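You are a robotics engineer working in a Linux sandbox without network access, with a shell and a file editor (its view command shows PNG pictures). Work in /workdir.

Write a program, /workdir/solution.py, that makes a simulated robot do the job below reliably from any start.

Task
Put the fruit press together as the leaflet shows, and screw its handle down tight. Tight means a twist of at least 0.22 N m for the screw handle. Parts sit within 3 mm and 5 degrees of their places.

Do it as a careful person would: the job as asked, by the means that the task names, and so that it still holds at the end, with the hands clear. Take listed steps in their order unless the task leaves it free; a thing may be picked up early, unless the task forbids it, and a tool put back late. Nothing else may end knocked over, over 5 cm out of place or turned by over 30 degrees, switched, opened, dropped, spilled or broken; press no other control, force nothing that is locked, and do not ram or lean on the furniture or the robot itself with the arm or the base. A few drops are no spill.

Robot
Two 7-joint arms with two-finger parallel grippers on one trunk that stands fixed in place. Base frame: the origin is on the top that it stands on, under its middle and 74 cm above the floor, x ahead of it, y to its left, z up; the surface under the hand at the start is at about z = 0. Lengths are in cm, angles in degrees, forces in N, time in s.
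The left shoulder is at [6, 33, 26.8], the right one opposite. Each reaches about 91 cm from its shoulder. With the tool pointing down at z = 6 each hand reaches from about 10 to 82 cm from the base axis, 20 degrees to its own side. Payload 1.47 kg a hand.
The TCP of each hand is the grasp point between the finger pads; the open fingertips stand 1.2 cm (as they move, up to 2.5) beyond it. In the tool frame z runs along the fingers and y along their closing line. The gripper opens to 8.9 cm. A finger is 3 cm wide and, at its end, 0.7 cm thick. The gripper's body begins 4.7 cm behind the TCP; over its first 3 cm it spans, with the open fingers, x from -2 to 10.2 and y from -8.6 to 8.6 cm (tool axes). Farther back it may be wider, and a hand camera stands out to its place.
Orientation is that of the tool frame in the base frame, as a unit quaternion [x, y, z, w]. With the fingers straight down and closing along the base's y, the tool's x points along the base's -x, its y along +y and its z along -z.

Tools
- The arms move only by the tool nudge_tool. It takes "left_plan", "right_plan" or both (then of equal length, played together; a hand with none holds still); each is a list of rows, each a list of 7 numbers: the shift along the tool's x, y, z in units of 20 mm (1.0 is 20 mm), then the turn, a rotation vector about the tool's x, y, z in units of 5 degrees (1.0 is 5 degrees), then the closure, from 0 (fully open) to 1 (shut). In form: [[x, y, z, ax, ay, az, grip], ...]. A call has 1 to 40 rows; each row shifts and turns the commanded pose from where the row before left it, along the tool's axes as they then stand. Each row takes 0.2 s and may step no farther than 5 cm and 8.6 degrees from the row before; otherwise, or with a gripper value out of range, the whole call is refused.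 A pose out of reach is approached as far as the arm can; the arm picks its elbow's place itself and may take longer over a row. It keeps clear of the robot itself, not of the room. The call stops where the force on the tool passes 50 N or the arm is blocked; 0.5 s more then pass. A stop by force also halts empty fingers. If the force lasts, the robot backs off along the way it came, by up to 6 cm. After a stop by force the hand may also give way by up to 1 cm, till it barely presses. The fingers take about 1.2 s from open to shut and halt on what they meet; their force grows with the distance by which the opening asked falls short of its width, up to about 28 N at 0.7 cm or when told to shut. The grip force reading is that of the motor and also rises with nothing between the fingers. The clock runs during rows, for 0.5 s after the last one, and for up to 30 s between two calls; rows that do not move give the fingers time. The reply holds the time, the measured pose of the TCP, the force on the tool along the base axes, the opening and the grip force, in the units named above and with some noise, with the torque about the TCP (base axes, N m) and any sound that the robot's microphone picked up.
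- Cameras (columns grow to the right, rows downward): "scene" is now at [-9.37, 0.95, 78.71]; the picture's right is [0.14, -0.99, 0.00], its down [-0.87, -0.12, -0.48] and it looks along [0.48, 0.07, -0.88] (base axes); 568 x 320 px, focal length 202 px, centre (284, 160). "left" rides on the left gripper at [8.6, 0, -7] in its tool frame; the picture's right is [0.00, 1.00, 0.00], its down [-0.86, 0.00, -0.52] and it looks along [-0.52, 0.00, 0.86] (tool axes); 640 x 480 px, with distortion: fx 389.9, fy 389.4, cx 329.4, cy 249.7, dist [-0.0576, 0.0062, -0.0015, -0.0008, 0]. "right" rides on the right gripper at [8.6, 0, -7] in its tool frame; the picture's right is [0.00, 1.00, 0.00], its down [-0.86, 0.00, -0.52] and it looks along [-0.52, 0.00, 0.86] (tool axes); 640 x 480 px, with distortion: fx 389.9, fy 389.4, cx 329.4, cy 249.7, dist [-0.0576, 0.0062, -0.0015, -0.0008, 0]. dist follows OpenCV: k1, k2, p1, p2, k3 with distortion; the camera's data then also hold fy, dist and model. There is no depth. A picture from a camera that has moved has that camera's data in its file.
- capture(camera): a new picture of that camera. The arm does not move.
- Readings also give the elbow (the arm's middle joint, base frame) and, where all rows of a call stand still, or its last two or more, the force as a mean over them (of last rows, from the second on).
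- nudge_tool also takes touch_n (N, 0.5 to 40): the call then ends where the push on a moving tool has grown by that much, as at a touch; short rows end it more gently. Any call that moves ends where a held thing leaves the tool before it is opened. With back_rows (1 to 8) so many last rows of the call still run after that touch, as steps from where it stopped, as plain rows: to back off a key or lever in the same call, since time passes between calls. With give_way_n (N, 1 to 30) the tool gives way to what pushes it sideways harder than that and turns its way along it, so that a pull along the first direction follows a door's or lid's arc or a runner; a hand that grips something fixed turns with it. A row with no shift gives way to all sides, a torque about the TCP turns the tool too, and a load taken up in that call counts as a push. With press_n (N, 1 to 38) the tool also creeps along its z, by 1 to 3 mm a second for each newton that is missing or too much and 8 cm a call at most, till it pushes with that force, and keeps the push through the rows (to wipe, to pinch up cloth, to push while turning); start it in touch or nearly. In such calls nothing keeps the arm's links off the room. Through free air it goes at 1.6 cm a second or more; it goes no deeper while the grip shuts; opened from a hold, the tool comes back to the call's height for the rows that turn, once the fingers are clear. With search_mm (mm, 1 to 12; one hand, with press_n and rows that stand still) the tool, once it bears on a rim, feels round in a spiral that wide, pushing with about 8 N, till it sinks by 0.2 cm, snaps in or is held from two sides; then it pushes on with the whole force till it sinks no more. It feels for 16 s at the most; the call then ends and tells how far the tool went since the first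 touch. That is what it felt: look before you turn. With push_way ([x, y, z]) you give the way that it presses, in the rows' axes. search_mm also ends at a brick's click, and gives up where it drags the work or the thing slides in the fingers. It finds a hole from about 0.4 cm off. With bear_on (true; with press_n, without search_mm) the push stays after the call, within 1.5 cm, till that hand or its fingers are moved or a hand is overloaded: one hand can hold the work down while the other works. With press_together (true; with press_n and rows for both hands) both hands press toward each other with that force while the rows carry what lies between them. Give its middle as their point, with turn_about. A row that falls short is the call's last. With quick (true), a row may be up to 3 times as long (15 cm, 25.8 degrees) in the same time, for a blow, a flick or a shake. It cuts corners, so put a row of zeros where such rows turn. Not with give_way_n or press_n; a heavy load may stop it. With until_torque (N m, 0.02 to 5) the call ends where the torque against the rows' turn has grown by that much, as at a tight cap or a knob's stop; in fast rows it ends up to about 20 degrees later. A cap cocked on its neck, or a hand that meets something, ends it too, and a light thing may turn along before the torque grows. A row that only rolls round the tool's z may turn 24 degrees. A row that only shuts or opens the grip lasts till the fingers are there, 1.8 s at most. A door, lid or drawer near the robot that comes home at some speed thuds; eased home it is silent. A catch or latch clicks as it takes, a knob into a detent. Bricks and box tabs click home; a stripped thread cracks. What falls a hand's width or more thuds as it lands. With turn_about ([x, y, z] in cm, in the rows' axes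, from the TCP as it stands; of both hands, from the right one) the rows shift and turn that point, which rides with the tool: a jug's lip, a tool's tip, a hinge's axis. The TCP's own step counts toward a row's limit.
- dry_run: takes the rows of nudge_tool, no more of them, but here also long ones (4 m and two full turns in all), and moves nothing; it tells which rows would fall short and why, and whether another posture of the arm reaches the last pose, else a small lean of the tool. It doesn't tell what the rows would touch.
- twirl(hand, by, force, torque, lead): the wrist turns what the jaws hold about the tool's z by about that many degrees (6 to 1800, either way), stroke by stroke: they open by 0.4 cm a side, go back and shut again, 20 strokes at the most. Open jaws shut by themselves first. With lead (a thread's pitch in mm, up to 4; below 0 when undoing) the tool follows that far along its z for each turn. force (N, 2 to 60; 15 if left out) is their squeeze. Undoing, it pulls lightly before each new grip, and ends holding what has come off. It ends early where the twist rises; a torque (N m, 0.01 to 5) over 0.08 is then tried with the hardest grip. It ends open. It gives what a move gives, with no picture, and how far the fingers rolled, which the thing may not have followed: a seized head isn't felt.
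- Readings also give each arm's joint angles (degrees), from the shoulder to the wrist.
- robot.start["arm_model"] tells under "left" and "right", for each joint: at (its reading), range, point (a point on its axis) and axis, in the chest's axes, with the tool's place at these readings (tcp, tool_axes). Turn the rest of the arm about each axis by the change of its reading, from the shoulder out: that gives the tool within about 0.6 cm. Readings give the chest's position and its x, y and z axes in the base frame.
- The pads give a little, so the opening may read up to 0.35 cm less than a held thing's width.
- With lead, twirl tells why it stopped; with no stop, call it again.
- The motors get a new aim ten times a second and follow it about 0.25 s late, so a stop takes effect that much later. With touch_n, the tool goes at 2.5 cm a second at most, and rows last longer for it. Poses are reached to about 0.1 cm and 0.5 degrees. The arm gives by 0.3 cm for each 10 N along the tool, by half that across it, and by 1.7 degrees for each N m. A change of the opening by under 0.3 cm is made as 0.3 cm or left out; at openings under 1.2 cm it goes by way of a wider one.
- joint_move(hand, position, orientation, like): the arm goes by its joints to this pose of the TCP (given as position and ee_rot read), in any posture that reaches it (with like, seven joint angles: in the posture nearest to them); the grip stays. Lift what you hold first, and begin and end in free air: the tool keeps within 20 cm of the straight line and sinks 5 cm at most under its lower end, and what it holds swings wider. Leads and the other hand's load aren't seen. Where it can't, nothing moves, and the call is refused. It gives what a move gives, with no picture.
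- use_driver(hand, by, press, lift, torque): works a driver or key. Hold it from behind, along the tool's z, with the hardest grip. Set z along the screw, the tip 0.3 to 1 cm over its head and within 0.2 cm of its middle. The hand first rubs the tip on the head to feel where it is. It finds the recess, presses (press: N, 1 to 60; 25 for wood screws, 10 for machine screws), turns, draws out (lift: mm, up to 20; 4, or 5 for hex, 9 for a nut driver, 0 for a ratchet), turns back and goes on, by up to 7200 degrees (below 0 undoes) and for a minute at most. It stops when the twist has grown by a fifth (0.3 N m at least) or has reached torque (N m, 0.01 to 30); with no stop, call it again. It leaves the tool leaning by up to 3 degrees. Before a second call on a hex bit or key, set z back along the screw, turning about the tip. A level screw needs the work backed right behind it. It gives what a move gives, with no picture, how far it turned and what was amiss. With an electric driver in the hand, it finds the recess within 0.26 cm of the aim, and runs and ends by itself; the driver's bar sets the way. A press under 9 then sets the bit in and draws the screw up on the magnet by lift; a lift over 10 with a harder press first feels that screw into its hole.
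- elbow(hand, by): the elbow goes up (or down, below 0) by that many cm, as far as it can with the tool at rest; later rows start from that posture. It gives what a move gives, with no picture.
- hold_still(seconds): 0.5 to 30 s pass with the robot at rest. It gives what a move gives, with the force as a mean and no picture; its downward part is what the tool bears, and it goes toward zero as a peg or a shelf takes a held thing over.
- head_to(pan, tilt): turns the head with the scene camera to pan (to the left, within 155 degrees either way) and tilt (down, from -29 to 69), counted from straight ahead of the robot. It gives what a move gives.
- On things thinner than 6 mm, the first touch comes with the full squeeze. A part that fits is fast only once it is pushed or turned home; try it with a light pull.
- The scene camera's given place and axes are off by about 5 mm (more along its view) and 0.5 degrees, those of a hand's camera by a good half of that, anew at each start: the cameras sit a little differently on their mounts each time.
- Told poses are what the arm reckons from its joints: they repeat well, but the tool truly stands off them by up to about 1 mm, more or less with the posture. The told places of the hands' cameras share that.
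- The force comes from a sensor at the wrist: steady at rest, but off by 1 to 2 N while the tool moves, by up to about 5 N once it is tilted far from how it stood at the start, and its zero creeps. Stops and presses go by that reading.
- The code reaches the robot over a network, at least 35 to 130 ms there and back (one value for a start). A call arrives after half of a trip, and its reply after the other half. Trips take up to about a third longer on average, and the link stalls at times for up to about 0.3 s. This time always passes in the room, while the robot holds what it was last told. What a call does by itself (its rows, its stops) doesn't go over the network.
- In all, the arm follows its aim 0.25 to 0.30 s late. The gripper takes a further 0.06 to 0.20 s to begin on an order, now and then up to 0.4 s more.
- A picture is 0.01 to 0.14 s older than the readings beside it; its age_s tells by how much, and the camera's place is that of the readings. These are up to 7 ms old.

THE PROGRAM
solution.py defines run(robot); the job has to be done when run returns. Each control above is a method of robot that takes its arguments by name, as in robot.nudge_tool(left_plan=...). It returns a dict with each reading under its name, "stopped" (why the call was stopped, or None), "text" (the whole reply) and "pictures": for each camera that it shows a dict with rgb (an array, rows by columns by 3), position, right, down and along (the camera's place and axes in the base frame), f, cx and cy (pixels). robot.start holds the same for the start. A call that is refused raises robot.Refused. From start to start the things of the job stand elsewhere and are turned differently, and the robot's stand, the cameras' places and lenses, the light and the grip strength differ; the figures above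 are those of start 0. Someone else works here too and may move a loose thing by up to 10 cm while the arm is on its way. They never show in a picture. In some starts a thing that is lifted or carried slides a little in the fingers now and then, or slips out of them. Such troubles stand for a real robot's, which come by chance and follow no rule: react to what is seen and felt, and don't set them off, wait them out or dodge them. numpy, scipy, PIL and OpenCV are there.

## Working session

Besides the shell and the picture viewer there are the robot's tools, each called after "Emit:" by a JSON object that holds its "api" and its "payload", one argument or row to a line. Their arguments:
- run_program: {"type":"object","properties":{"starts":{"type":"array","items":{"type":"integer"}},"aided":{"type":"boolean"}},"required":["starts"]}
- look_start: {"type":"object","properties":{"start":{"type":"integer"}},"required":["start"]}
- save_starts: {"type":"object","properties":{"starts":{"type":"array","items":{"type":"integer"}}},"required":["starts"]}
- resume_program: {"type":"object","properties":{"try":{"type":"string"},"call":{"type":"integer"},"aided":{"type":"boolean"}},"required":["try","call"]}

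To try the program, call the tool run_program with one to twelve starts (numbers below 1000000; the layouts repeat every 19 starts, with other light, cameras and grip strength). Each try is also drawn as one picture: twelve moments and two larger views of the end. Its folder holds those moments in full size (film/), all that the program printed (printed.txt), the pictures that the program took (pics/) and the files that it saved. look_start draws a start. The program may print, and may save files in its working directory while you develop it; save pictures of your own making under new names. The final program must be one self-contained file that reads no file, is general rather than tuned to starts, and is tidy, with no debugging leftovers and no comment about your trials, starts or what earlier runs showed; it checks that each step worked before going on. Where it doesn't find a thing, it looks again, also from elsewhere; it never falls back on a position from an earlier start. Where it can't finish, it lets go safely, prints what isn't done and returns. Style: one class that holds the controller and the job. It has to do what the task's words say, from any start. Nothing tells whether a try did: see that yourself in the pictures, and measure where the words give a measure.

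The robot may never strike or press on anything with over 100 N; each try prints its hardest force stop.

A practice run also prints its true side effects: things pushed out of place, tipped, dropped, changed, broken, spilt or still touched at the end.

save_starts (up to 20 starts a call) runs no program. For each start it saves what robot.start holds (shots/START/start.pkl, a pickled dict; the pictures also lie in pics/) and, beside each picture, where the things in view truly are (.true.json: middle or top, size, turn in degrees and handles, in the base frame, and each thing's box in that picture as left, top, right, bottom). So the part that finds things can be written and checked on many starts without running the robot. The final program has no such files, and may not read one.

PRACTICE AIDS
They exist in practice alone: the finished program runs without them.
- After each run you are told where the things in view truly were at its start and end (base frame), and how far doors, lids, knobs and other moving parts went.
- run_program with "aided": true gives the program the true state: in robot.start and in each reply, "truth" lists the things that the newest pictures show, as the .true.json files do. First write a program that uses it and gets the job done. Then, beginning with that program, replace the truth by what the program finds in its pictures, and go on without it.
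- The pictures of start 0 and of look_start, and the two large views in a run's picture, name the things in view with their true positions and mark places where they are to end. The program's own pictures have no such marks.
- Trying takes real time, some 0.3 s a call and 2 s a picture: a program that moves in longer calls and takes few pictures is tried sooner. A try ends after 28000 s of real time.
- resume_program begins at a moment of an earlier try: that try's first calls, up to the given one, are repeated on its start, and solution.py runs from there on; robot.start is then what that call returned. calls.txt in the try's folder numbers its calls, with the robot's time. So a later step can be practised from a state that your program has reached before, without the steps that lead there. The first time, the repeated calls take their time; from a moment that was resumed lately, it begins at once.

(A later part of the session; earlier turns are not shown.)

```bash
cd /workdir && cat dev/vis.py dev/base2.py
```

```text
import numpy as np, cv2, pickle
from scipy.spatial.transform import Rotation as Rot
from scipy.optimize import least_squares
np.set_printoptions(precision=3, suppress=True, linewidth=200)
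class View:
    def __init__(s,pic):
        s.pic=pic; s.rgb=pic['rgb']; s.img=cv2.GaussianBlur(pic['rgb'].astype(np.float32),(0,0),0.7)
        R=np.array([pic['right'],pic['down'],pic['along']],float).T
        u,_,v=np.linalg.svd(R); s.R0=u@v; s.p0=np.array(pic['position'],float)
        s.f=np.array([pic['f'],pic.get('fy',pic['f'])]); s.c=np.array([pic['cx'],pic['cy']]); s.d=np.array(pic.get('dist',[0]*5),float)
        s.set(np.zeros(6))
    def set(s,e):
        s.R=s.R0@Rot.from_rotvec(np.radians(e[3:6])).as_matrix(); s.p=s.p0+s.R0@e[:3]
    def proj(s,P):
        q=(np.asarray(P,float)-s.p)@s.R; z=np.maximum(q[...,2],1e-3); x=q[...,0]/z; y=q[...,1]/z
        r=np.minimum(x*x+y*y,3); k1,k2,p1,p2,k3=s.d; g=1+k1*r+k2*r*r+k3*r**3
        return np.stack([x*g+2*p1*x*y+p2*(r+2*x*x),y*g+p1*(r+2*y*y)+2*p2*x*y],-1)*s.f+s.c
    def ray(s,uv):
        K=np.array([[s.f[0],0,s.c[0]],[0,s.f[1],s.c[1]],[0,0,1]])
        n=cv2.undistortPoints(np.asarray(uv,float).reshape(-1,1,2),K,s.d).reshape(-1,2)
        return np.c_[n,np.ones(len(n))]@s.R.T
    def onz(s,uv,z):
        d=s.ray(uv); return s.p+d*((z-s.p[2])/d[:,2:3])
    def flat(s,c,z,half,res):
        g=np.arange(-half,half,res); X,Y=np.meshgrid(g,g,indexing='ij')
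        uv=s.proj(np.stack([c[0]+X,c[1]+Y,X*0+z],-1)).astype(np.float32)
        return cv2.remap(s.rgb,uv[...,0],uv[...,1],cv2.INTER_CUBIC)
    def edges(s,P,T,reach):
        uv=s.proj(P); t=s.proj(P+0.01*T)-uv; t/=np.linalg.norm(t,axis=1)[:,None]+1e-12; n=np.c_[-t[:,1],t[:,0]]
        o=np.arange(-reach-1,reach+1.01,0.5); w=np.array([-1.5,0,1.5])
        G=(uv[:,None,None]+n[:,None,None]*o[None,:,None,None]+t[:,None,None]*w[None,None,:,None]).astype(np.float32)
        pr=cv2.remap(s.img,G[...,0].reshape(len(P),-1),G[...,1].reshape(len(P),-1),cv2.INTER_LINEAR,borderMode=cv2.BORDER_REPLICATE).reshape(len(P),len(o),3,3).mean(2)
        g=np.linalg.norm(pr[:,2:]-pr[:,:-2],axis=2); o=o[1:-1]
        pk=(g[:,1:-1]>=g[:,2:])&(g[:,1:-1]>g[:,:-2])
        sc=g[:,1:-1]*pk*np.exp(-0.5*(o[1:-1]/reach*1.3)**2); i=sc.argmax(1)+1; k=np.arange(len(P))
        a,b,c=g[k,i-1],g[k,i],g[k,i+1]; off=o[i]+0.25*(a-c)/np.minimum(a-2*b+c,-1e-6)
        H,W=s.rgb.shape[:2]
        ok=(sc.max(1)>3)&(uv[:,0]>5)&(uv[:,0]<W-6)&(uv[:,1]>5)&(uv[:,1]<H-6)
        return uv+n*off[:,None],n,ok,b
def load(f): return View(pickle.load(open(f,'rb'))['pic'])
def circle(c,r,n=48):
    a=np.linspace(0,2*np.pi,n,endpoint=False)
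    return np.c_[c[0]+r*np.cos(a),c[1]+r*np.sin(a),a*0+c[2]],np.c_[-np.sin(a),np.cos(a),a*0]
def octa(ap,z,half,n=6):
    P=[];T=[]
    for k in range(8):
        a=k*np.pi/4; u=np.array([np.cos(a),np.sin(a),0]); t=np.array([-u[1],u[0],0])
        for x in np.linspace(-half,half,n): P.append(u*ap+t*x+[0,0,z]); T.append(t)
    return np.array(P),np.array(T)
def ends(ap,z,half):
    P=[];T=[]
    for k in range(8):
        a=k*np.pi/4; u=np.array([np.cos(a),np.sin(a),0]); t=np.array([-u[1],u[0],0])
        for x in (-half,half):
            for y in (-.25,0,.25): P.append(u*(ap+y)+t*x+[0,0,z]); T.append(u)
    return np.array(P),np.array(T)
def draw(v,P,scale=2,crop=None,col=(0,255,0)):
    im=cv2.resize(v.rgb[...,::-1],None,fx=scale,fy=scale,interpolation=cv2.INTER_CUBIC).copy()
    uv=(v.proj(P)+.5)*scale-.5
    for u in uv:
        if np.all(np.abs(u)<1e4): cv2.circle(im,(int(u[0]*16),int(u[1]*16)),16,col,-1,cv2.LINE_AA,4)
    if crop:
        c=np.clip(uv.mean(0).astype(int),crop,np.array(im.shape[1::-1])-crop); im=im[c[1]-crop:c[1]+crop,c[0]-crop:c[0]+crop]
    return im
LOG=open('log.txt','w')
def log(*a): print(*a,file=LOG,flush=True)
DOWN = np.diag([-1.0, 1.0, -1.0])
def Rz(d): return Rot.from_euler('z', d, degrees=True).as_matrix()
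def Ry(d): return Rot.from_euler('y', d, degrees=True).as_matrix()
def Rx(d): return Rot.from_euler('x', d, degrees=True).as_matrix()
CAM = np.array([8.6,0,-7.0]); ALONG=np.array([-0.516,0,0.8565]); Z=np.array([0,0,1.])
def tip(w): return 1.2+np.sqrt(5.5**2-(3.5465-(8.88-w)/2)**2)-4.204
BG=[6.615,4.745,4.525,4.72,5.083,4.545,6.106,4.517,1.806,4.626,8.249,3.923]
def base_model(x):
    g=BG; ps=[octa(g[0],g[1],2.2),octa(g[2],g[3],1.5),octa(g[4],g[5],1.4),octa(g[6],g[7],1.4),ends(5.6,g[9],g[8]),circle([0,0,g[11]],g[10],64)]
    R=Rz(x[2]); return np.vstack([p[0] for p in ps])@R.T+[x[0],x[1],x[3]],np.vstack([p[1] for p in ps])@R.T
class B:
    def __init__(s, robot):
        s.r = robot; s.last = robot.start; s.n=0
        s.grip = {h: 0.0 for h in ('left','right')}; s.he={h:np.zeros(6) for h in ('left','right')}; s.truth={}
    def pose(s, h):
        return np.array(s.last[h+'_position'],float), Rot.from_quat(s.last[h+'_ee_rot']).as_matrix()
    def rows(s, p0,R0,p1,R1,g,step=4.0,turn=8.0,n=None):
        rv = Rot.from_matrix(R0.T@R1).as_rotvec()
        if n is None: n = max(1,int(np.ceil(max(np.linalg.norm(p1-p0)/step, np.degrees(np.linalg.norm(rv))/turn))))
        out=[]; R=R0; dR=Rot.from_rotvec(rv/n).as_matrix()
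        for i in range(n):
            out.append([*(R.T@(p1-p0)/n/2.0), *(np.degrees(rv)/n/5.0), g]); R=R@dR
        return [[float(v) for v in r] for r in out]
    def note(s,h,tag):
        L=s.last; extra=[l[:110] for l in L['text'].split('\n') if not l.startswith(('time','left_','right_','chest','head','left joints','right joints'))]
        log(s.n,tag,h,'p',L[h+'_position'],'F',L[h+'_ft_force'],'M',L[h+'_moment'],'w',L[h+'_grip_width'],L[h+'_grip_force'],'t',L['time'],*extra)
    def call(s,h,rows,tag='',**kw):
        for i in range(0,len(rows),40):
            s.last=s.r.nudge_tool(**{h+'_plan':rows[i:i+40]},**kw); s.n+=1
            if s.last['stopped']: break
        s.note(h,tag)
    def move(s,h,p,R=None,w=None,step=4.0,turn=8.0,exact=False,**kw):
        for k in range(4):
            p0,R0=s.pose(h)
            if R is None: R=R0
            if w is not None: s.grip[h]=float(np.clip(1-w/8.92,0,1))
            e=np.linalg.norm(p-p0); a=np.degrees(Rot.from_matrix(R0.T@R).magnitude())
            if k and e<0.025 and a<0.15: break
            s.call(h,s.rows(p0,R0,np.array(p,float),R,s.grip[h],step,turn),f'move {e:.3f} {a:.2f}',**kw)
            if not exact or s.last['stopped']: break
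    def shift(s,h,d,step=4.0,**kw):
        p,R=s.pose(h); s.move(h,p+d,R,step=step,**kw)
    def jaw(s,h,w):
        s.grip[h]=float(np.clip(1-w/8.92,0,1)); s.call(h,[[0,0,0,0,0,0,s.grip[h]]],'jaw')
    def snap(s,cam,name):
        r=s.r.capture(camera=cam); s.last={**s.last,**r}; s.n+=1
        pic=r['pictures'][cam]
        pickle.dump({'pic':pic,'truth':r.get('truth'),'text':r['text'],'he':s.he.get(cam),'pose':s.pose(cam) if cam!='scene' else None},open(name+'.pkl','wb'))
        v=View(pic)
        if cam!='scene': v.set(s.he[cam])
        return v
    def thing(s,name):
        return [t for t in s.r.start['truth'] if name in t['name']]
    def calib(s,h):
        t=s.thing('base')[0]; yaw=t['yaw']+90; c=np.array(t['centre'])+Rz(yaw)@[0.9,0,0]; c[2]=4.5
        V=[]; sg=1 if h=='left' else -1
        for i,(y,lean) in enumerate([(0,15),(60,-10),(120,15),(180,-5)]):
            R=Rz(sg*y)@Ry(lean)@DOWN
            p=c-27*(R@ALONG)-R@CAM
            p[2]=max(p[2],21); s.move(h,p,R); V.append(s.snap(h,f'cal{h}{i}'))
        x=np.r_[np.zeros(6),c[0],c[1],yaw,0]
        for reach in [8,6,5,4,3,2,2]:
            P,T=base_model(x[6:]); M=[]
            for v in V:
                v.set(x[:6]); M.append(v.edges(P,T,reach))
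            def res(x):
                P,_=base_model(x[6:]); r=[]
                for v,(m,n,ok,_) in zip(V,M):
                    v.set(x[:6]); r.append(((v.proj(P)-m)*n).sum(1)[ok])
                return np.concatenate(r+[x[:3]/.3,x[3:6]/.3,[x[9]/.05]])
            o=least_squares(res,x,loss='cauchy',f_scale=reach/4); x=o.x
        log('calib',h,x,np.median(np.abs(o.fun)),'truth',c,yaw)
        s.he[h]=x[:6]; return x[6:]
```

```bash
cd /workdir && cat dev/mot.py dev/e6.py dev/kin.py dev/mont.py
```

```text
import time
LOG=open('log.txt','w')
def log(*a): print(*a,file=LOG,flush=True)
SIDE={'left':1,'right':-1}
DOWN = np.diag([-1.0, 1.0, -1.0])
def Rz(d): return Rot.from_euler('z', d, degrees=True).as_matrix()
def Ry(d): return Rot.from_euler('y', d, degrees=True).as_matrix()
CAM = np.array([8.6,0,-7.0]); ALONG=np.array([-0.516,0,0.8565]); Z=np.array([0,0,1.])
def tip(w): return 1.2+np.sqrt(5.5**2-(3.5465-(8.88-w)/2)**2)-4.204
def wrap(a): return (a+180)%360-180
def heading(R): return np.degrees(np.arctan2(-R[0,1],R[1,1]))
def az(h,p): return np.degrees(np.arctan2(p[1]-33*SIDE[h],p[0]-6))
class B:
    def __init__(s, robot):
        s.r = robot; s.last = robot.start; s.n=0; s.grip = {h: 0.0 for h in SIDE}
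        s.aim={h:s.pose(h) for h in SIDE}; s.psi={}
        for h in SIDE:
            p,R=s.aim[h]; j=s.last[h+'_joint angles'][6]+180; s.psi[h]=j+wrap(SIDE[h]*(heading(R)-az(h,p))-j)
    def pose(s, h): return np.array(s.last[h+'_position'],float), Rot.from_quat(s.last[h+'_ee_rot']).as_matrix()
    def plan(s,h,goals,step=4.0,turn=8.0):
        p0,R0=s.aim[h]; psi=s.psi[h]; rows=[]; sg=SIDE[h]
        for p1,R1 in goals:
            y0=heading(R0); d=wrap(heading(R1)-y0); new=psi+sg*(d-wrap(az(h,p1)-az(h,p0)))
            k=1 if new<-20 else -1 if new>355 else 0
            d+=sg*360*k; psi=new+360*k
            t0=Rz(-y0)@R0; rv=Rot.from_matrix(t0.T@Rz(-heading(R1))@R1).as_rotvec()
            n=max(1,int(np.ceil(np.linalg.norm(p1-p0)/step)))
            while True:
                Rs=[Rz(y0+d*i/n)@t0@Rot.from_rotvec(rv*i/n).as_matrix() for i in range(n+1)]
                tv=[Rot.from_matrix(a.T@b).as_rotvec(degrees=True) for a,b in zip(Rs,Rs[1:])]
                if max(map(np.linalg.norm,tv))<=turn: break
                n+=1
            rows+=[[*map(float,a.T@(p1-p0)/n/2),*map(float,t/5),s.grip[h]] for a,t in zip(Rs,tv)]
            p0,R0=p1,R1
        return rows,psi
    def dry(s,h,goals):
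        return s.r.dry_run(**{h+'_plan':s.plan(h,goals,10,30)[0]})['text']
    def move(s,h,*goals,w=None,step=4.0,**kw):
        if w is not None: s.grip[h]=float(np.clip(1-w/8.92,0,1))
        rows,psi=s.plan(h,goals,step)
        for i in range(0,len(rows),40):
            s.last=s.r.nudge_tool(**{h+'_plan':rows[i:i+40]},**kw); s.n+=1
            if s.last['stopped']: break
        L=s.last; p,R=s.pose(h); e=p-goals[-1][0]; er=Rot.from_matrix(R@goals[-1][1].T).as_rotvec(degrees=True)
        extra=[l[:150] for l in L['text'].split('\n') if not l.startswith(('time','left_','right_','chest','head','left joints','right joints'))]
        log(s.n,h,goals[-1][0],'psi',round(psi),'e',e,er,'J',L[h+'_joint angles'],'t',L['time'],*extra)
        if np.linalg.norm(e)>.5 or np.linalg.norm(er)>2:
            s.aim[h]=(p,R); j=L[h+'_joint angles'][6]+180; s.psi[h]=j+wrap(SIDE[h]*(heading(R)-az(h,p))-j)
        else: s.aim[h]=goals[-1]; s.psi[h]=psi
    def snap(s,cam,name):
        time.sleep(0.25)
        r=s.r.capture(camera=cam); s.last={**s.last,**r}; s.n+=1
        pickle.dump({'pic':r['pictures'][cam],'truth':r.get('truth'),'pose':s.pose(cam),'w':s.last[cam+'_grip_width']},open(name+'.pkl','wb'))
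    def thing(s,name): return [t for t in s.r.start['truth'] if name in t['name']]
    def viewpose(s,h,target,dist,psi,lean,side=0,ahead=0):
        R=Rz(az(h,target)+SIDE[h]*psi)@Ry(lean)@DOWN
        return np.array(target,float)-dist*(R@ALONG)-R@CAM+R[:,1]*side+np.cross(R[:,1],Z)*ahead,R
def run(robot):
    b=B(robot); L,Rt='left','right'
    pickle.dump(robot.start,open('start.pkl','wb'))
    t=b.thing('base')[0]; c=np.array(t['centre'])+Rz(t['yaw']+90)@[0.9,0,0]; c[2]=4.5
    def park(h):
        p=np.array([32,SIDE[h]*max(30,SIDE[h]*c[1]+34),30.]); b.move(h,(p,Rz(az(h,p)+SIDE[h]*60)@DOWN))
    park(Rt)
    for h in (L,Rt):
        for i,(psi,lean,side,ahead) in enumerate([(50,20,-10,0),(50,20,10,0),(130,-12,0,0),(210,20,0,6)]):
            p,R=b.viewpose(h,c,30,psi,lean,side,ahead); p[2]=max(p[2],21); b.move(h,(p,R)); b.snap(h,f'cal{h}{i}')
        if h==L:
            tg=c+[10,26,2]; b.move(h,b.viewpose(h,tg,34,100,20)); b.snap(h,'rack0')
            b.move(h,b.viewpose(h,tg,34,30,5)); b.snap(h,'rack1')
            tg=c+[-7,28,-3]; b.move(h,b.viewpose(h,tg,36,40,28)); b.snap(h,'survL')
            for nm in ('disc','plate'):
                for t in b.thing(nm):
                    q=np.array(t['centre'])
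                    for psi,lean in [(90,0),(135,0),(180,0),(90,20),(135,-20),(180,-20),(45,25)]:
                        R=Rz(az(h,q)+psi)@Ry(lean)@DOWN; g=[(q*[1,1,0]+22*Z,R),(q*[1,1,0]+12*Z,R)]
                        if t['centre'][0]<33 and 'every row' in b.dry(h,g):
                            b.move(h,*g,w=5.5); b.snap(h,nm); b.move(h,g[0]); break
            park(L)
    h=Rt
    b.move(h,b.viewpose(h,c+[1,-26,-2],32,30,25)); b.snap(h,'survR')
    for nm,z,w in (('hoop',14,8),('block',9,7),('washer',7.5,6),('handle',8.5,5.5)):
        for k,t in enumerate(b.thing(nm)):
            q=np.array(t['centre']); R=Rz(-90 if nm=='handle' else min(0,az(h,q)-20))@DOWN
            b.move(h,(q*[1,1,0]+14*Z,R),(q*[1,1,0]+z*Z,R),w=w); b.snap(h,f'{nm}{k}')
import numpy as np, pickle
from scipy.spatial.transform import Rotation as Rot
np.set_printoptions(precision=2, suppress=True, linewidth=200)
class Arm:
    def __init__(s,m,chest=(0,0,26.8)):
        s.at=np.array(m['at']); s.rng=np.array(m['range']); s.P=np.array(m['point'])+chest; s.A=np.array(m['axis']); s.A/=np.linalg.norm(s.A,axis=1)[:,None]
        s.tcp=np.array(m['tcp'])+chest; s.R=np.array(m['tool_axes']).T
    def fk(s,q):
        R=np.eye(3); t=np.zeros(3); P=[];A=[]
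        for i in range(7):
            P.append(R@s.P[i]+t); A.append(R@s.A[i])
            Ri=Rot.from_rotvec(s.A[i]*np.radians(q[i]-s.at[i])).as_matrix()
            t=t+R@(s.P[i]-Ri@s.P[i]); R=R@Ri
        return R@s.tcp+t,R@s.R,np.array(P),np.array(A)
if __name__=='__main__':
    s=pickle.load(open('shots/0/start.pkl','rb'))
    for h in ('left','right'):
        a=Arm(s['arm_model'][h])
        print(a.fk([0]*7))
    a=Arm(s['arm_model']['left'])
    for q in ([12.0, -61.1, -7.1, 171.1, -5.5, 75.3, -169.5],[39.4, -58.5, -30.1, 172.8, -22.0, 72.7, -146.7]):
        p,R,P,A=a.fk(q); print(p,P,np.linalg.norm(P[4]-P[0]))
    for j4 in range(100,182,10):
        p,R,P,A=a.fk([0,0,0,j4,0,0,0]); print(j4,np.linalg.norm(P[4]-P[0]))
import sys,cv2,numpy as np,pickle,os
d=sys.argv[1]; cols=int(sys.argv[2]); sc=float(sys.argv[3]); ims=[]
for n in sys.argv[4:]:
    f=os.path.join(d,n)
    im=cv2.imread(f) if f.endswith('.png') else pickle.load(open(f+'.pkl','rb'))['pic']['rgb'][...,::-1].copy()
    im=cv2.resize(im,(int(640*sc),int(640*sc*im.shape[0]/im.shape[1])),interpolation=cv2.INTER_AREA)
    im=cv2.copyMakeBorder(im,0,max(0,int(480*sc)-im.shape[0]),0,0,0)[:int(480*sc)]
    cv2.putText(im,n[-22:],(4,14),0,0.5,(0,255,255),1); ims.append(im)
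while len(ims)%cols: ims.append(ims[0]*0)
cv2.imwrite('/tmp/m.png',np.vstack([np.hstack(ims[i:i+cols]) for i in range(0,len(ims),cols)]))
```

Emit:
{"api": "run_program", "payload": {
  "starts": [0,7,9,11,18],
  "aided": true
}}

```text
start 0: the program ran to its end; ended at 63 s after 44 calls; force stops 0; side effects: none; picture: runs/010_start0/film.png
truly, at the start (base frame, cm): fruit press base middle [33.1, 7.4, 8.2], turned -91.0 degrees; basket stave middle [40.2, 44.7, 5.8], turned -86.0 degrees; basket stave middle [40.7, 38.2, 5.8], turned -86.0 degrees; basket stave middle [41.1, 31.6, 5.8], turned -86.0 degrees; basket stave middle [41.6, 25.0, 5.8], turned -86.0 degrees; basket stave middle [45.2, 45.1, 5.8], turned -86.0 degrees; basket stave middle [45.7, 38.5, 5.8], turned -86.0 degrees; basket stave middle [46.1, 31.9, 5.8], turned -86.0 degrees; basket stave middle [46.6, 25.3, 5.8], turned -86.0 degrees; basket hoop middle [39.4, -14.0, 1.7], turned -90.0 degrees; sieve disc middle [22.0, 28.4, 1.8], turned -102.0 degrees; pressing plate middle [19.9, 46.6, 2.6], turned -76.0 degrees; spacer block middle [43.1, -28.0, 2.1], turned -90.0 degrees; spacer block middle [36.0, -26.1, 2.1], turned -105.0 degrees; thrust washer middle [26.1, -27.5, 1.9], turned -90.0 degrees; screw handle middle [26.1, -14.0, 2.0], turned -90.0 degrees
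truly, at the end (base frame, cm): fruit press base middle [33.1, 7.4, 8.2], turned -91.0 degrees; basket stave middle [40.2, 44.7, 5.8], turned -86.0 degrees; basket stave middle [40.7, 38.2, 5.8], turned -86.0 degrees; basket stave middle [41.1, 31.6, 5.8], turned -86.0 degrees; basket stave middle [41.6, 25.0, 5.8], turned -86.0 degrees; basket stave middle [45.2, 45.1, 5.8], turned -86.0 degrees; basket stave middle [45.7, 38.5, 5.8], turned -86.0 degrees; basket stave middle [46.1, 31.9, 5.8], turned -86.0 degrees; basket stave middle [46.6, 25.3, 5.8], turned -86.0 degrees; basket hoop middle [39.4, -14.0, 1.7], turned -90.0 degrees; sieve disc middle [22.0, 28.4, 1.8], turned -102.0 degrees; pressing plate middle [19.9, 46.6, 2.6], turned -76.0 degrees; spacer block middle [43.1, -28.0, 2.1], turned -90.0 degrees; spacer block middle [36.0, -26.1, 2.1], turned -105.0 degrees; thrust washer middle [26.1, -27.5, 1.9], turned -90.0 degrees; screw handle middle [26.1, -14.0, 2.0], turned -90.0 degrees

start 7: the program ran to its end; ended at 61 s after 40 calls; force stops 0; side effects: none; picture: runs/010_start7/film.png
truly, at the start (base frame, cm): fruit press base middle [32.7, 10.1, 8.2], turned -91.0 degrees; basket stave middle [42.5, 51.4, 5.8], turned -94.0 degrees; basket stave middle [42.0, 44.8, 5.8], turned -94.0 degrees; basket stave middle [41.4, 38.2, 5.8], turned -94.0 degrees; basket stave middle [40.9, 31.7, 5.8], turned -94.0 degrees; basket stave middle [47.4, 51.0, 5.8], turned -94.0 degrees; basket stave middle [46.9, 44.4, 5.8], turned -94.0 degrees; basket stave middle [46.4, 37.9, 5.8], turned -94.0 degrees; basket stave middle [45.9, 31.3, 5.8], turned -94.0 degrees; basket hoop middle [39.4, -9.0, 1.7], turned -90.0 degrees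; sieve disc middle [35.8, 45.1, 2.0], turned 175.0 degrees; pressing plate middle [23.8, 52.7, 2.7], turned -174.0 degrees; spacer block middle [41.8, -22.0, 2.1], turned 16.0 degrees; spacer block middle [34.8, -23.0, 2.1], turned -90.0 degrees; thrust washer middle [26.1, -22.5, 1.9], turned -90.0 degrees; screw handle middle [26.1, -9.0, 2.0], turned -90.0 degrees
truly, at the end (base frame, cm): fruit press base middle [32.7, 10.1, 8.2], turned -91.0 degrees; basket stave middle [42.5, 51.4, 5.8], turned -94.0 degrees; basket stave middle [42.0, 44.8, 5.8], turned -94.0 degrees; basket stave middle [41.4, 38.2, 5.8], turned -94.0 degrees; basket stave middle [40.9, 31.7, 5.8], turned -94.0 degrees; basket stave middle [47.4, 51.0, 5.8], turned -94.0 degrees; basket stave middle [46.9, 44.4, 5.8], turned -94.0 degrees; basket stave middle [46.4, 37.9, 5.8], turned -94.0 degrees; basket stave middle [45.9, 31.3, 5.8], turned -94.0 degrees; basket hoop middle [39.4, -9.0, 1.7], turned -90.0 degrees; sieve disc middle [35.8, 45.1, 2.0], turned 175.0 degrees; pressing plate middle [23.8, 52.7, 2.7], turned -174.0 degrees; spacer block middle [41.8, -22.0, 2.1], turned 16.0 degrees; spacer block middle [34.8, -23.0, 2.1], turned -90.0 degrees; thrust washer middle [26.1, -22.5, 1.9], turned -90.0 degrees; screw handle middle [26.1, -9.0, 2.0], turned -90.0 degrees

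start 9: the program ran to its end; ended at 58 s after 40 calls; force stops 0; side effects: none; picture: runs/010_start9/film.png
truly, at the start (base frame, cm): fruit press base middle [31.5, -4.7, 8.2], turned -91.0 degrees; basket stave middle [41.6, 33.7, 5.8], turned -91.0 degrees; basket stave middle [41.4, 27.1, 5.8], turned -91.0 degrees; basket stave middle [41.2, 20.5, 5.8], turned -91.0 degrees; basket stave middle [41.1, 13.9, 5.8], turned -91.0 degrees; basket stave middle [46.6, 33.6, 5.8], turned -91.0 degrees; basket stave middle [46.4, 27.0, 5.8], turned -91.0 degrees; basket stave middle [46.2, 20.4, 5.8], turned -91.0 degrees; basket stave middle [46.1, 13.8, 5.8], turned -91.0 degrees; basket hoop middle [41.5, -24.1, 1.7], turned 100.0 degrees; sieve disc middle [34.1, 12.7, 2.0], turned -179.0 degrees; pressing plate middle [25.0, 30.4, 2.8], turned -8.0 degrees; spacer block middle [43.1, -38.0, 2.1], turned -90.0 degrees; spacer block middle [34.8, -38.0, 2.1], turned -90.0 degrees; thrust washer middle [28.5, -39.4, 1.7], turned -73.0 degrees; screw handle middle [26.1, -24.0, 2.0], turned -90.0 degrees
truly, at the end (base frame, cm): fruit press base middle [31.5, -4.7, 8.2], turned -91.0 degrees; basket stave middle [41.6, 33.7, 5.8], turned -91.0 degrees; basket stave middle [41.4, 27.1, 5.8], turned -91.0 degrees; basket stave middle [41.2, 20.5, 5.8], turned -91.0 degrees; basket stave middle [41.1, 13.9, 5.8], turned -91.0 degrees; basket stave middle [46.6, 33.6, 5.8], turned -91.0 degrees; basket stave middle [46.4, 27.0, 5.8], turned -91.0 degrees; basket stave middle [46.2, 20.4, 5.8], turned -91.0 degrees; basket stave middle [46.1, 13.8, 5.8], turned -91.0 degrees; basket hoop middle [41.5, -24.1, 1.7], turned 100.0 degrees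; sieve disc middle [34.1, 12.7, 2.0], turned -179.0 degrees; pressing plate middle [25.0, 30.4, 2.8], turned -8.0 degrees; spacer block middle [43.1, -38.0, 2.1], turned -90.0 degrees; spacer block middle [34.8, -38.0, 2.1], turned -90.0 degrees; thrust washer middle [28.5, -39.4, 1.7], turned -73.0 degrees; screw handle middle [26.1, -24.0, 2.0], turned -90.0 degrees

start 11: the program ran to its end; ended at 61 s after 45 calls; force stops 0; side effects: none; picture: runs/010_start11/film.png
truly, at the start (base frame, cm): fruit press base middle [32.7, -2.7, 8.2], turned -92.0 degrees; basket stave middle [40.3, 36.0, 5.8], turned -85.0 degrees; basket stave middle [40.8, 29.4, 5.8], turned -85.0 degrees; basket stave middle [41.4, 22.8, 5.8], turned -85.0 degrees; basket stave middle [41.9, 16.2, 5.8], turned -85.0 degrees; basket stave middle [45.3, 36.4, 5.8], turned -85.0 degrees; basket stave middle [45.8, 29.8, 5.8], turned -85.0 degrees; basket stave middle [46.3, 23.2, 5.8], turned -85.0 degrees; basket stave middle [46.9, 16.6, 5.8], turned -85.0 degrees; basket hoop middle [40.8, -21.5, 1.7], turned -80.0 degrees; sieve disc middle [26.6, 17.7, 2.0], turned 172.0 degrees; pressing plate middle [20.0, 32.6, 2.5], turned -43.0 degrees; spacer block middle [43.1, -38.0, 2.1], turned -90.0 degrees; spacer block middle [32.7, -33.4, 2.1], turned 71.0 degrees; thrust washer middle [26.1, -37.5, 1.9], turned -90.0 degrees; screw handle middle [26.1, -24.0, 2.0], turned -90.0 degrees
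truly, at the end (base frame, cm): fruit press base middle [32.7, -2.7, 8.2], turned -92.0 degrees; basket stave middle [40.3, 36.0, 5.8], turned -85.0 degrees; basket stave middle [40.8, 29.4, 5.8], turned -85.0 degrees; basket stave middle [41.4, 22.8, 5.8], turned -85.0 degrees; basket stave middle [41.9, 16.2, 5.8], turned -85.0 degrees; basket stave middle [45.3, 36.4, 5.8], turned -85.0 degrees; basket stave middle [45.8, 29.8, 5.8], turned -85.0 degrees; basket stave middle [46.3, 23.2, 5.8], turned -85.0 degrees; basket stave middle [46.9, 16.6, 5.8], turned -85.0 degrees; basket hoop middle [40.8, -21.5, 1.7], turned -80.0 degrees; sieve disc middle [26.6, 17.7, 2.0], turned 172.0 degrees; pressing plate middle [20.0, 32.6, 2.5], turned -43.0 degrees; spacer block middle [43.1, -38.0, 2.1], turned -90.0 degrees; spacer block middle [32.7, -33.4, 2.1], turned 71.0 degrees; thrust washer middle [26.1, -37.5, 1.9], turned -90.0 degrees; screw handle middle [26.1, -24.0, 2.0], turned -90.0 degrees

start 18: the program ran to its end; ended at 60 s after 48 calls; force stops 0; side effects: none; picture: runs/010_start18/film.png
truly, at the start (base frame, cm): fruit press base middle [28.2, 1.3, 8.2], turned -88.0 degrees; basket stave middle [34.6, 38.4, 5.8], turned -90.0 degrees; basket stave middle [34.6, 31.8, 5.8], turned -90.0 degrees; basket stave middle [34.6, 25.2, 5.8], turned -90.0 degrees; basket stave middle [34.6, 18.6, 5.8], turned -90.0 degrees; basket stave middle [39.6, 38.4, 5.8], turned -90.0 degrees; basket stave middle [39.6, 31.8, 5.8], turned -90.0 degrees; basket stave middle [39.6, 25.2, 5.8], turned -90.0 degrees; basket stave middle [39.6, 18.6, 5.8], turned -90.0 degrees; basket hoop middle [34.7, -18.8, 1.7], turned -90.0 degrees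; sieve disc middle [17.6, 21.5, 2.0], turned -135.0 degrees; pressing plate middle [17.8, 37.0, 2.8], turned -106.0 degrees; spacer block middle [38.3, -32.9, 2.1], turned -90.0 degrees; spacer block middle [31.1, -30.6, 2.1], turned -58.0 degrees; thrust washer middle [21.4, -32.3, 1.9], turned -90.0 degrees; screw handle middle [21.4, -18.8, 2.0], turned -90.0 degrees
truly, at the end (base frame, cm): fruit press base middle [28.2, 1.3, 8.2], turned -88.0 degrees; basket stave middle [34.6, 38.4, 5.8], turned -90.0 degrees; basket stave middle [34.6, 31.8, 5.8], turned -90.0 degrees; basket stave middle [34.6, 25.2, 5.8], turned -90.0 degrees; basket stave middle [34.6, 18.6, 5.8], turned -90.0 degrees; basket stave middle [39.6, 38.4, 5.8], turned -90.0 degrees; basket stave middle [39.6, 31.8, 5.8], turned -90.0 degrees; basket stave middle [39.6, 25.2, 5.8], turned -90.0 degrees; basket stave middle [39.6, 18.6, 5.8], turned -90.0 degrees; basket hoop middle [34.7, -18.8, 1.7], turned -90.0 degrees; sieve disc middle [17.6, 21.5, 2.0], turned -135.0 degrees; pressing plate middle [17.8, 37.0, 2.8], turned -106.0 degrees; spacer block middle [38.3, -32.9, 2.1], turned -90.0 degrees; spacer block middle [31.1, -30.6, 2.1], turned -58.0 degrees; thrust washer middle [21.4, -32.3, 1.9], turned -90.0 degrees; screw handle middle [21.4, -18.8, 2.0], turned -90.0 degrees
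```

```bash
cd /workdir && ls runs
```

```text
002_start0
003_start0
004_start3
005_start3
006_start3
007_start3
008_start0
008_start11
008_start18
008_start5
008_start7
008_start9
009_start5
010_start0
010_start11
010_start18
010_start7
010_start9
```

```bash
cd /workdir; ls runs/010_start9; python3 dev/mont.py runs/010_start9 3 0.8 rack0 rack1 survL survR disc plate hoop0 washer0 handle0
```

```text
block0.pkl
block1.pkl
calleft0.pkl
calleft1.pkl
calleft2.pkl
calleft3.pkl
calls.txt
calright0.pkl
calright1.pkl
calright2.pkl
calright3.pkl
film
film.png
handle0.pkl
hoop0.pkl
log.txt
pics
plate.pkl
printed.txt
rack0.pkl
rack1.pkl
solution.py
start.pkl
survL.pkl
survR.pkl
washer0.pklTraceback (most recent call last):
  File "/workdir/dev/mont.py", line 5, in <module>
    im=cv2.imread(f) if f.endswith('.png') else pickle.load(open(f+'.pkl','rb'))['pic']['rgb'][...,::-1].copy()
                                                            ~~~~^^^^^^^^^^^^^^^
FileNotFoundError: [Errno 2] No such file or directory: 'runs/010_start9/disc.pkl'
```

View /tmp/m.png

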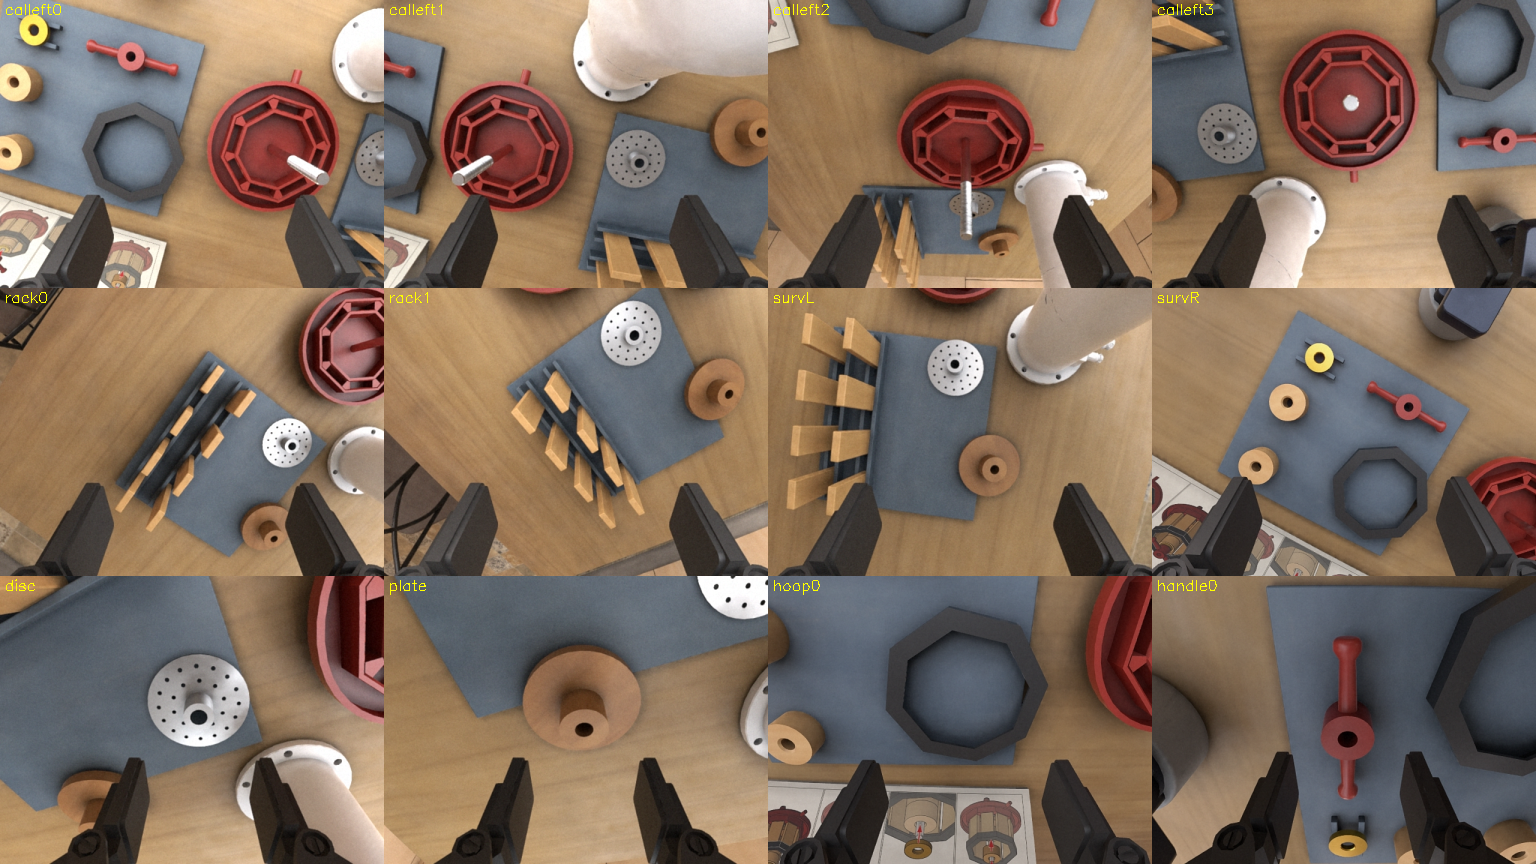

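```bash
cd /workdir && python3 dev/mont.py runs 4 0.62 010_start{0,7,9,11,18}/{survL,survR,calleft0,washer0}
```

```text
(no output)
```

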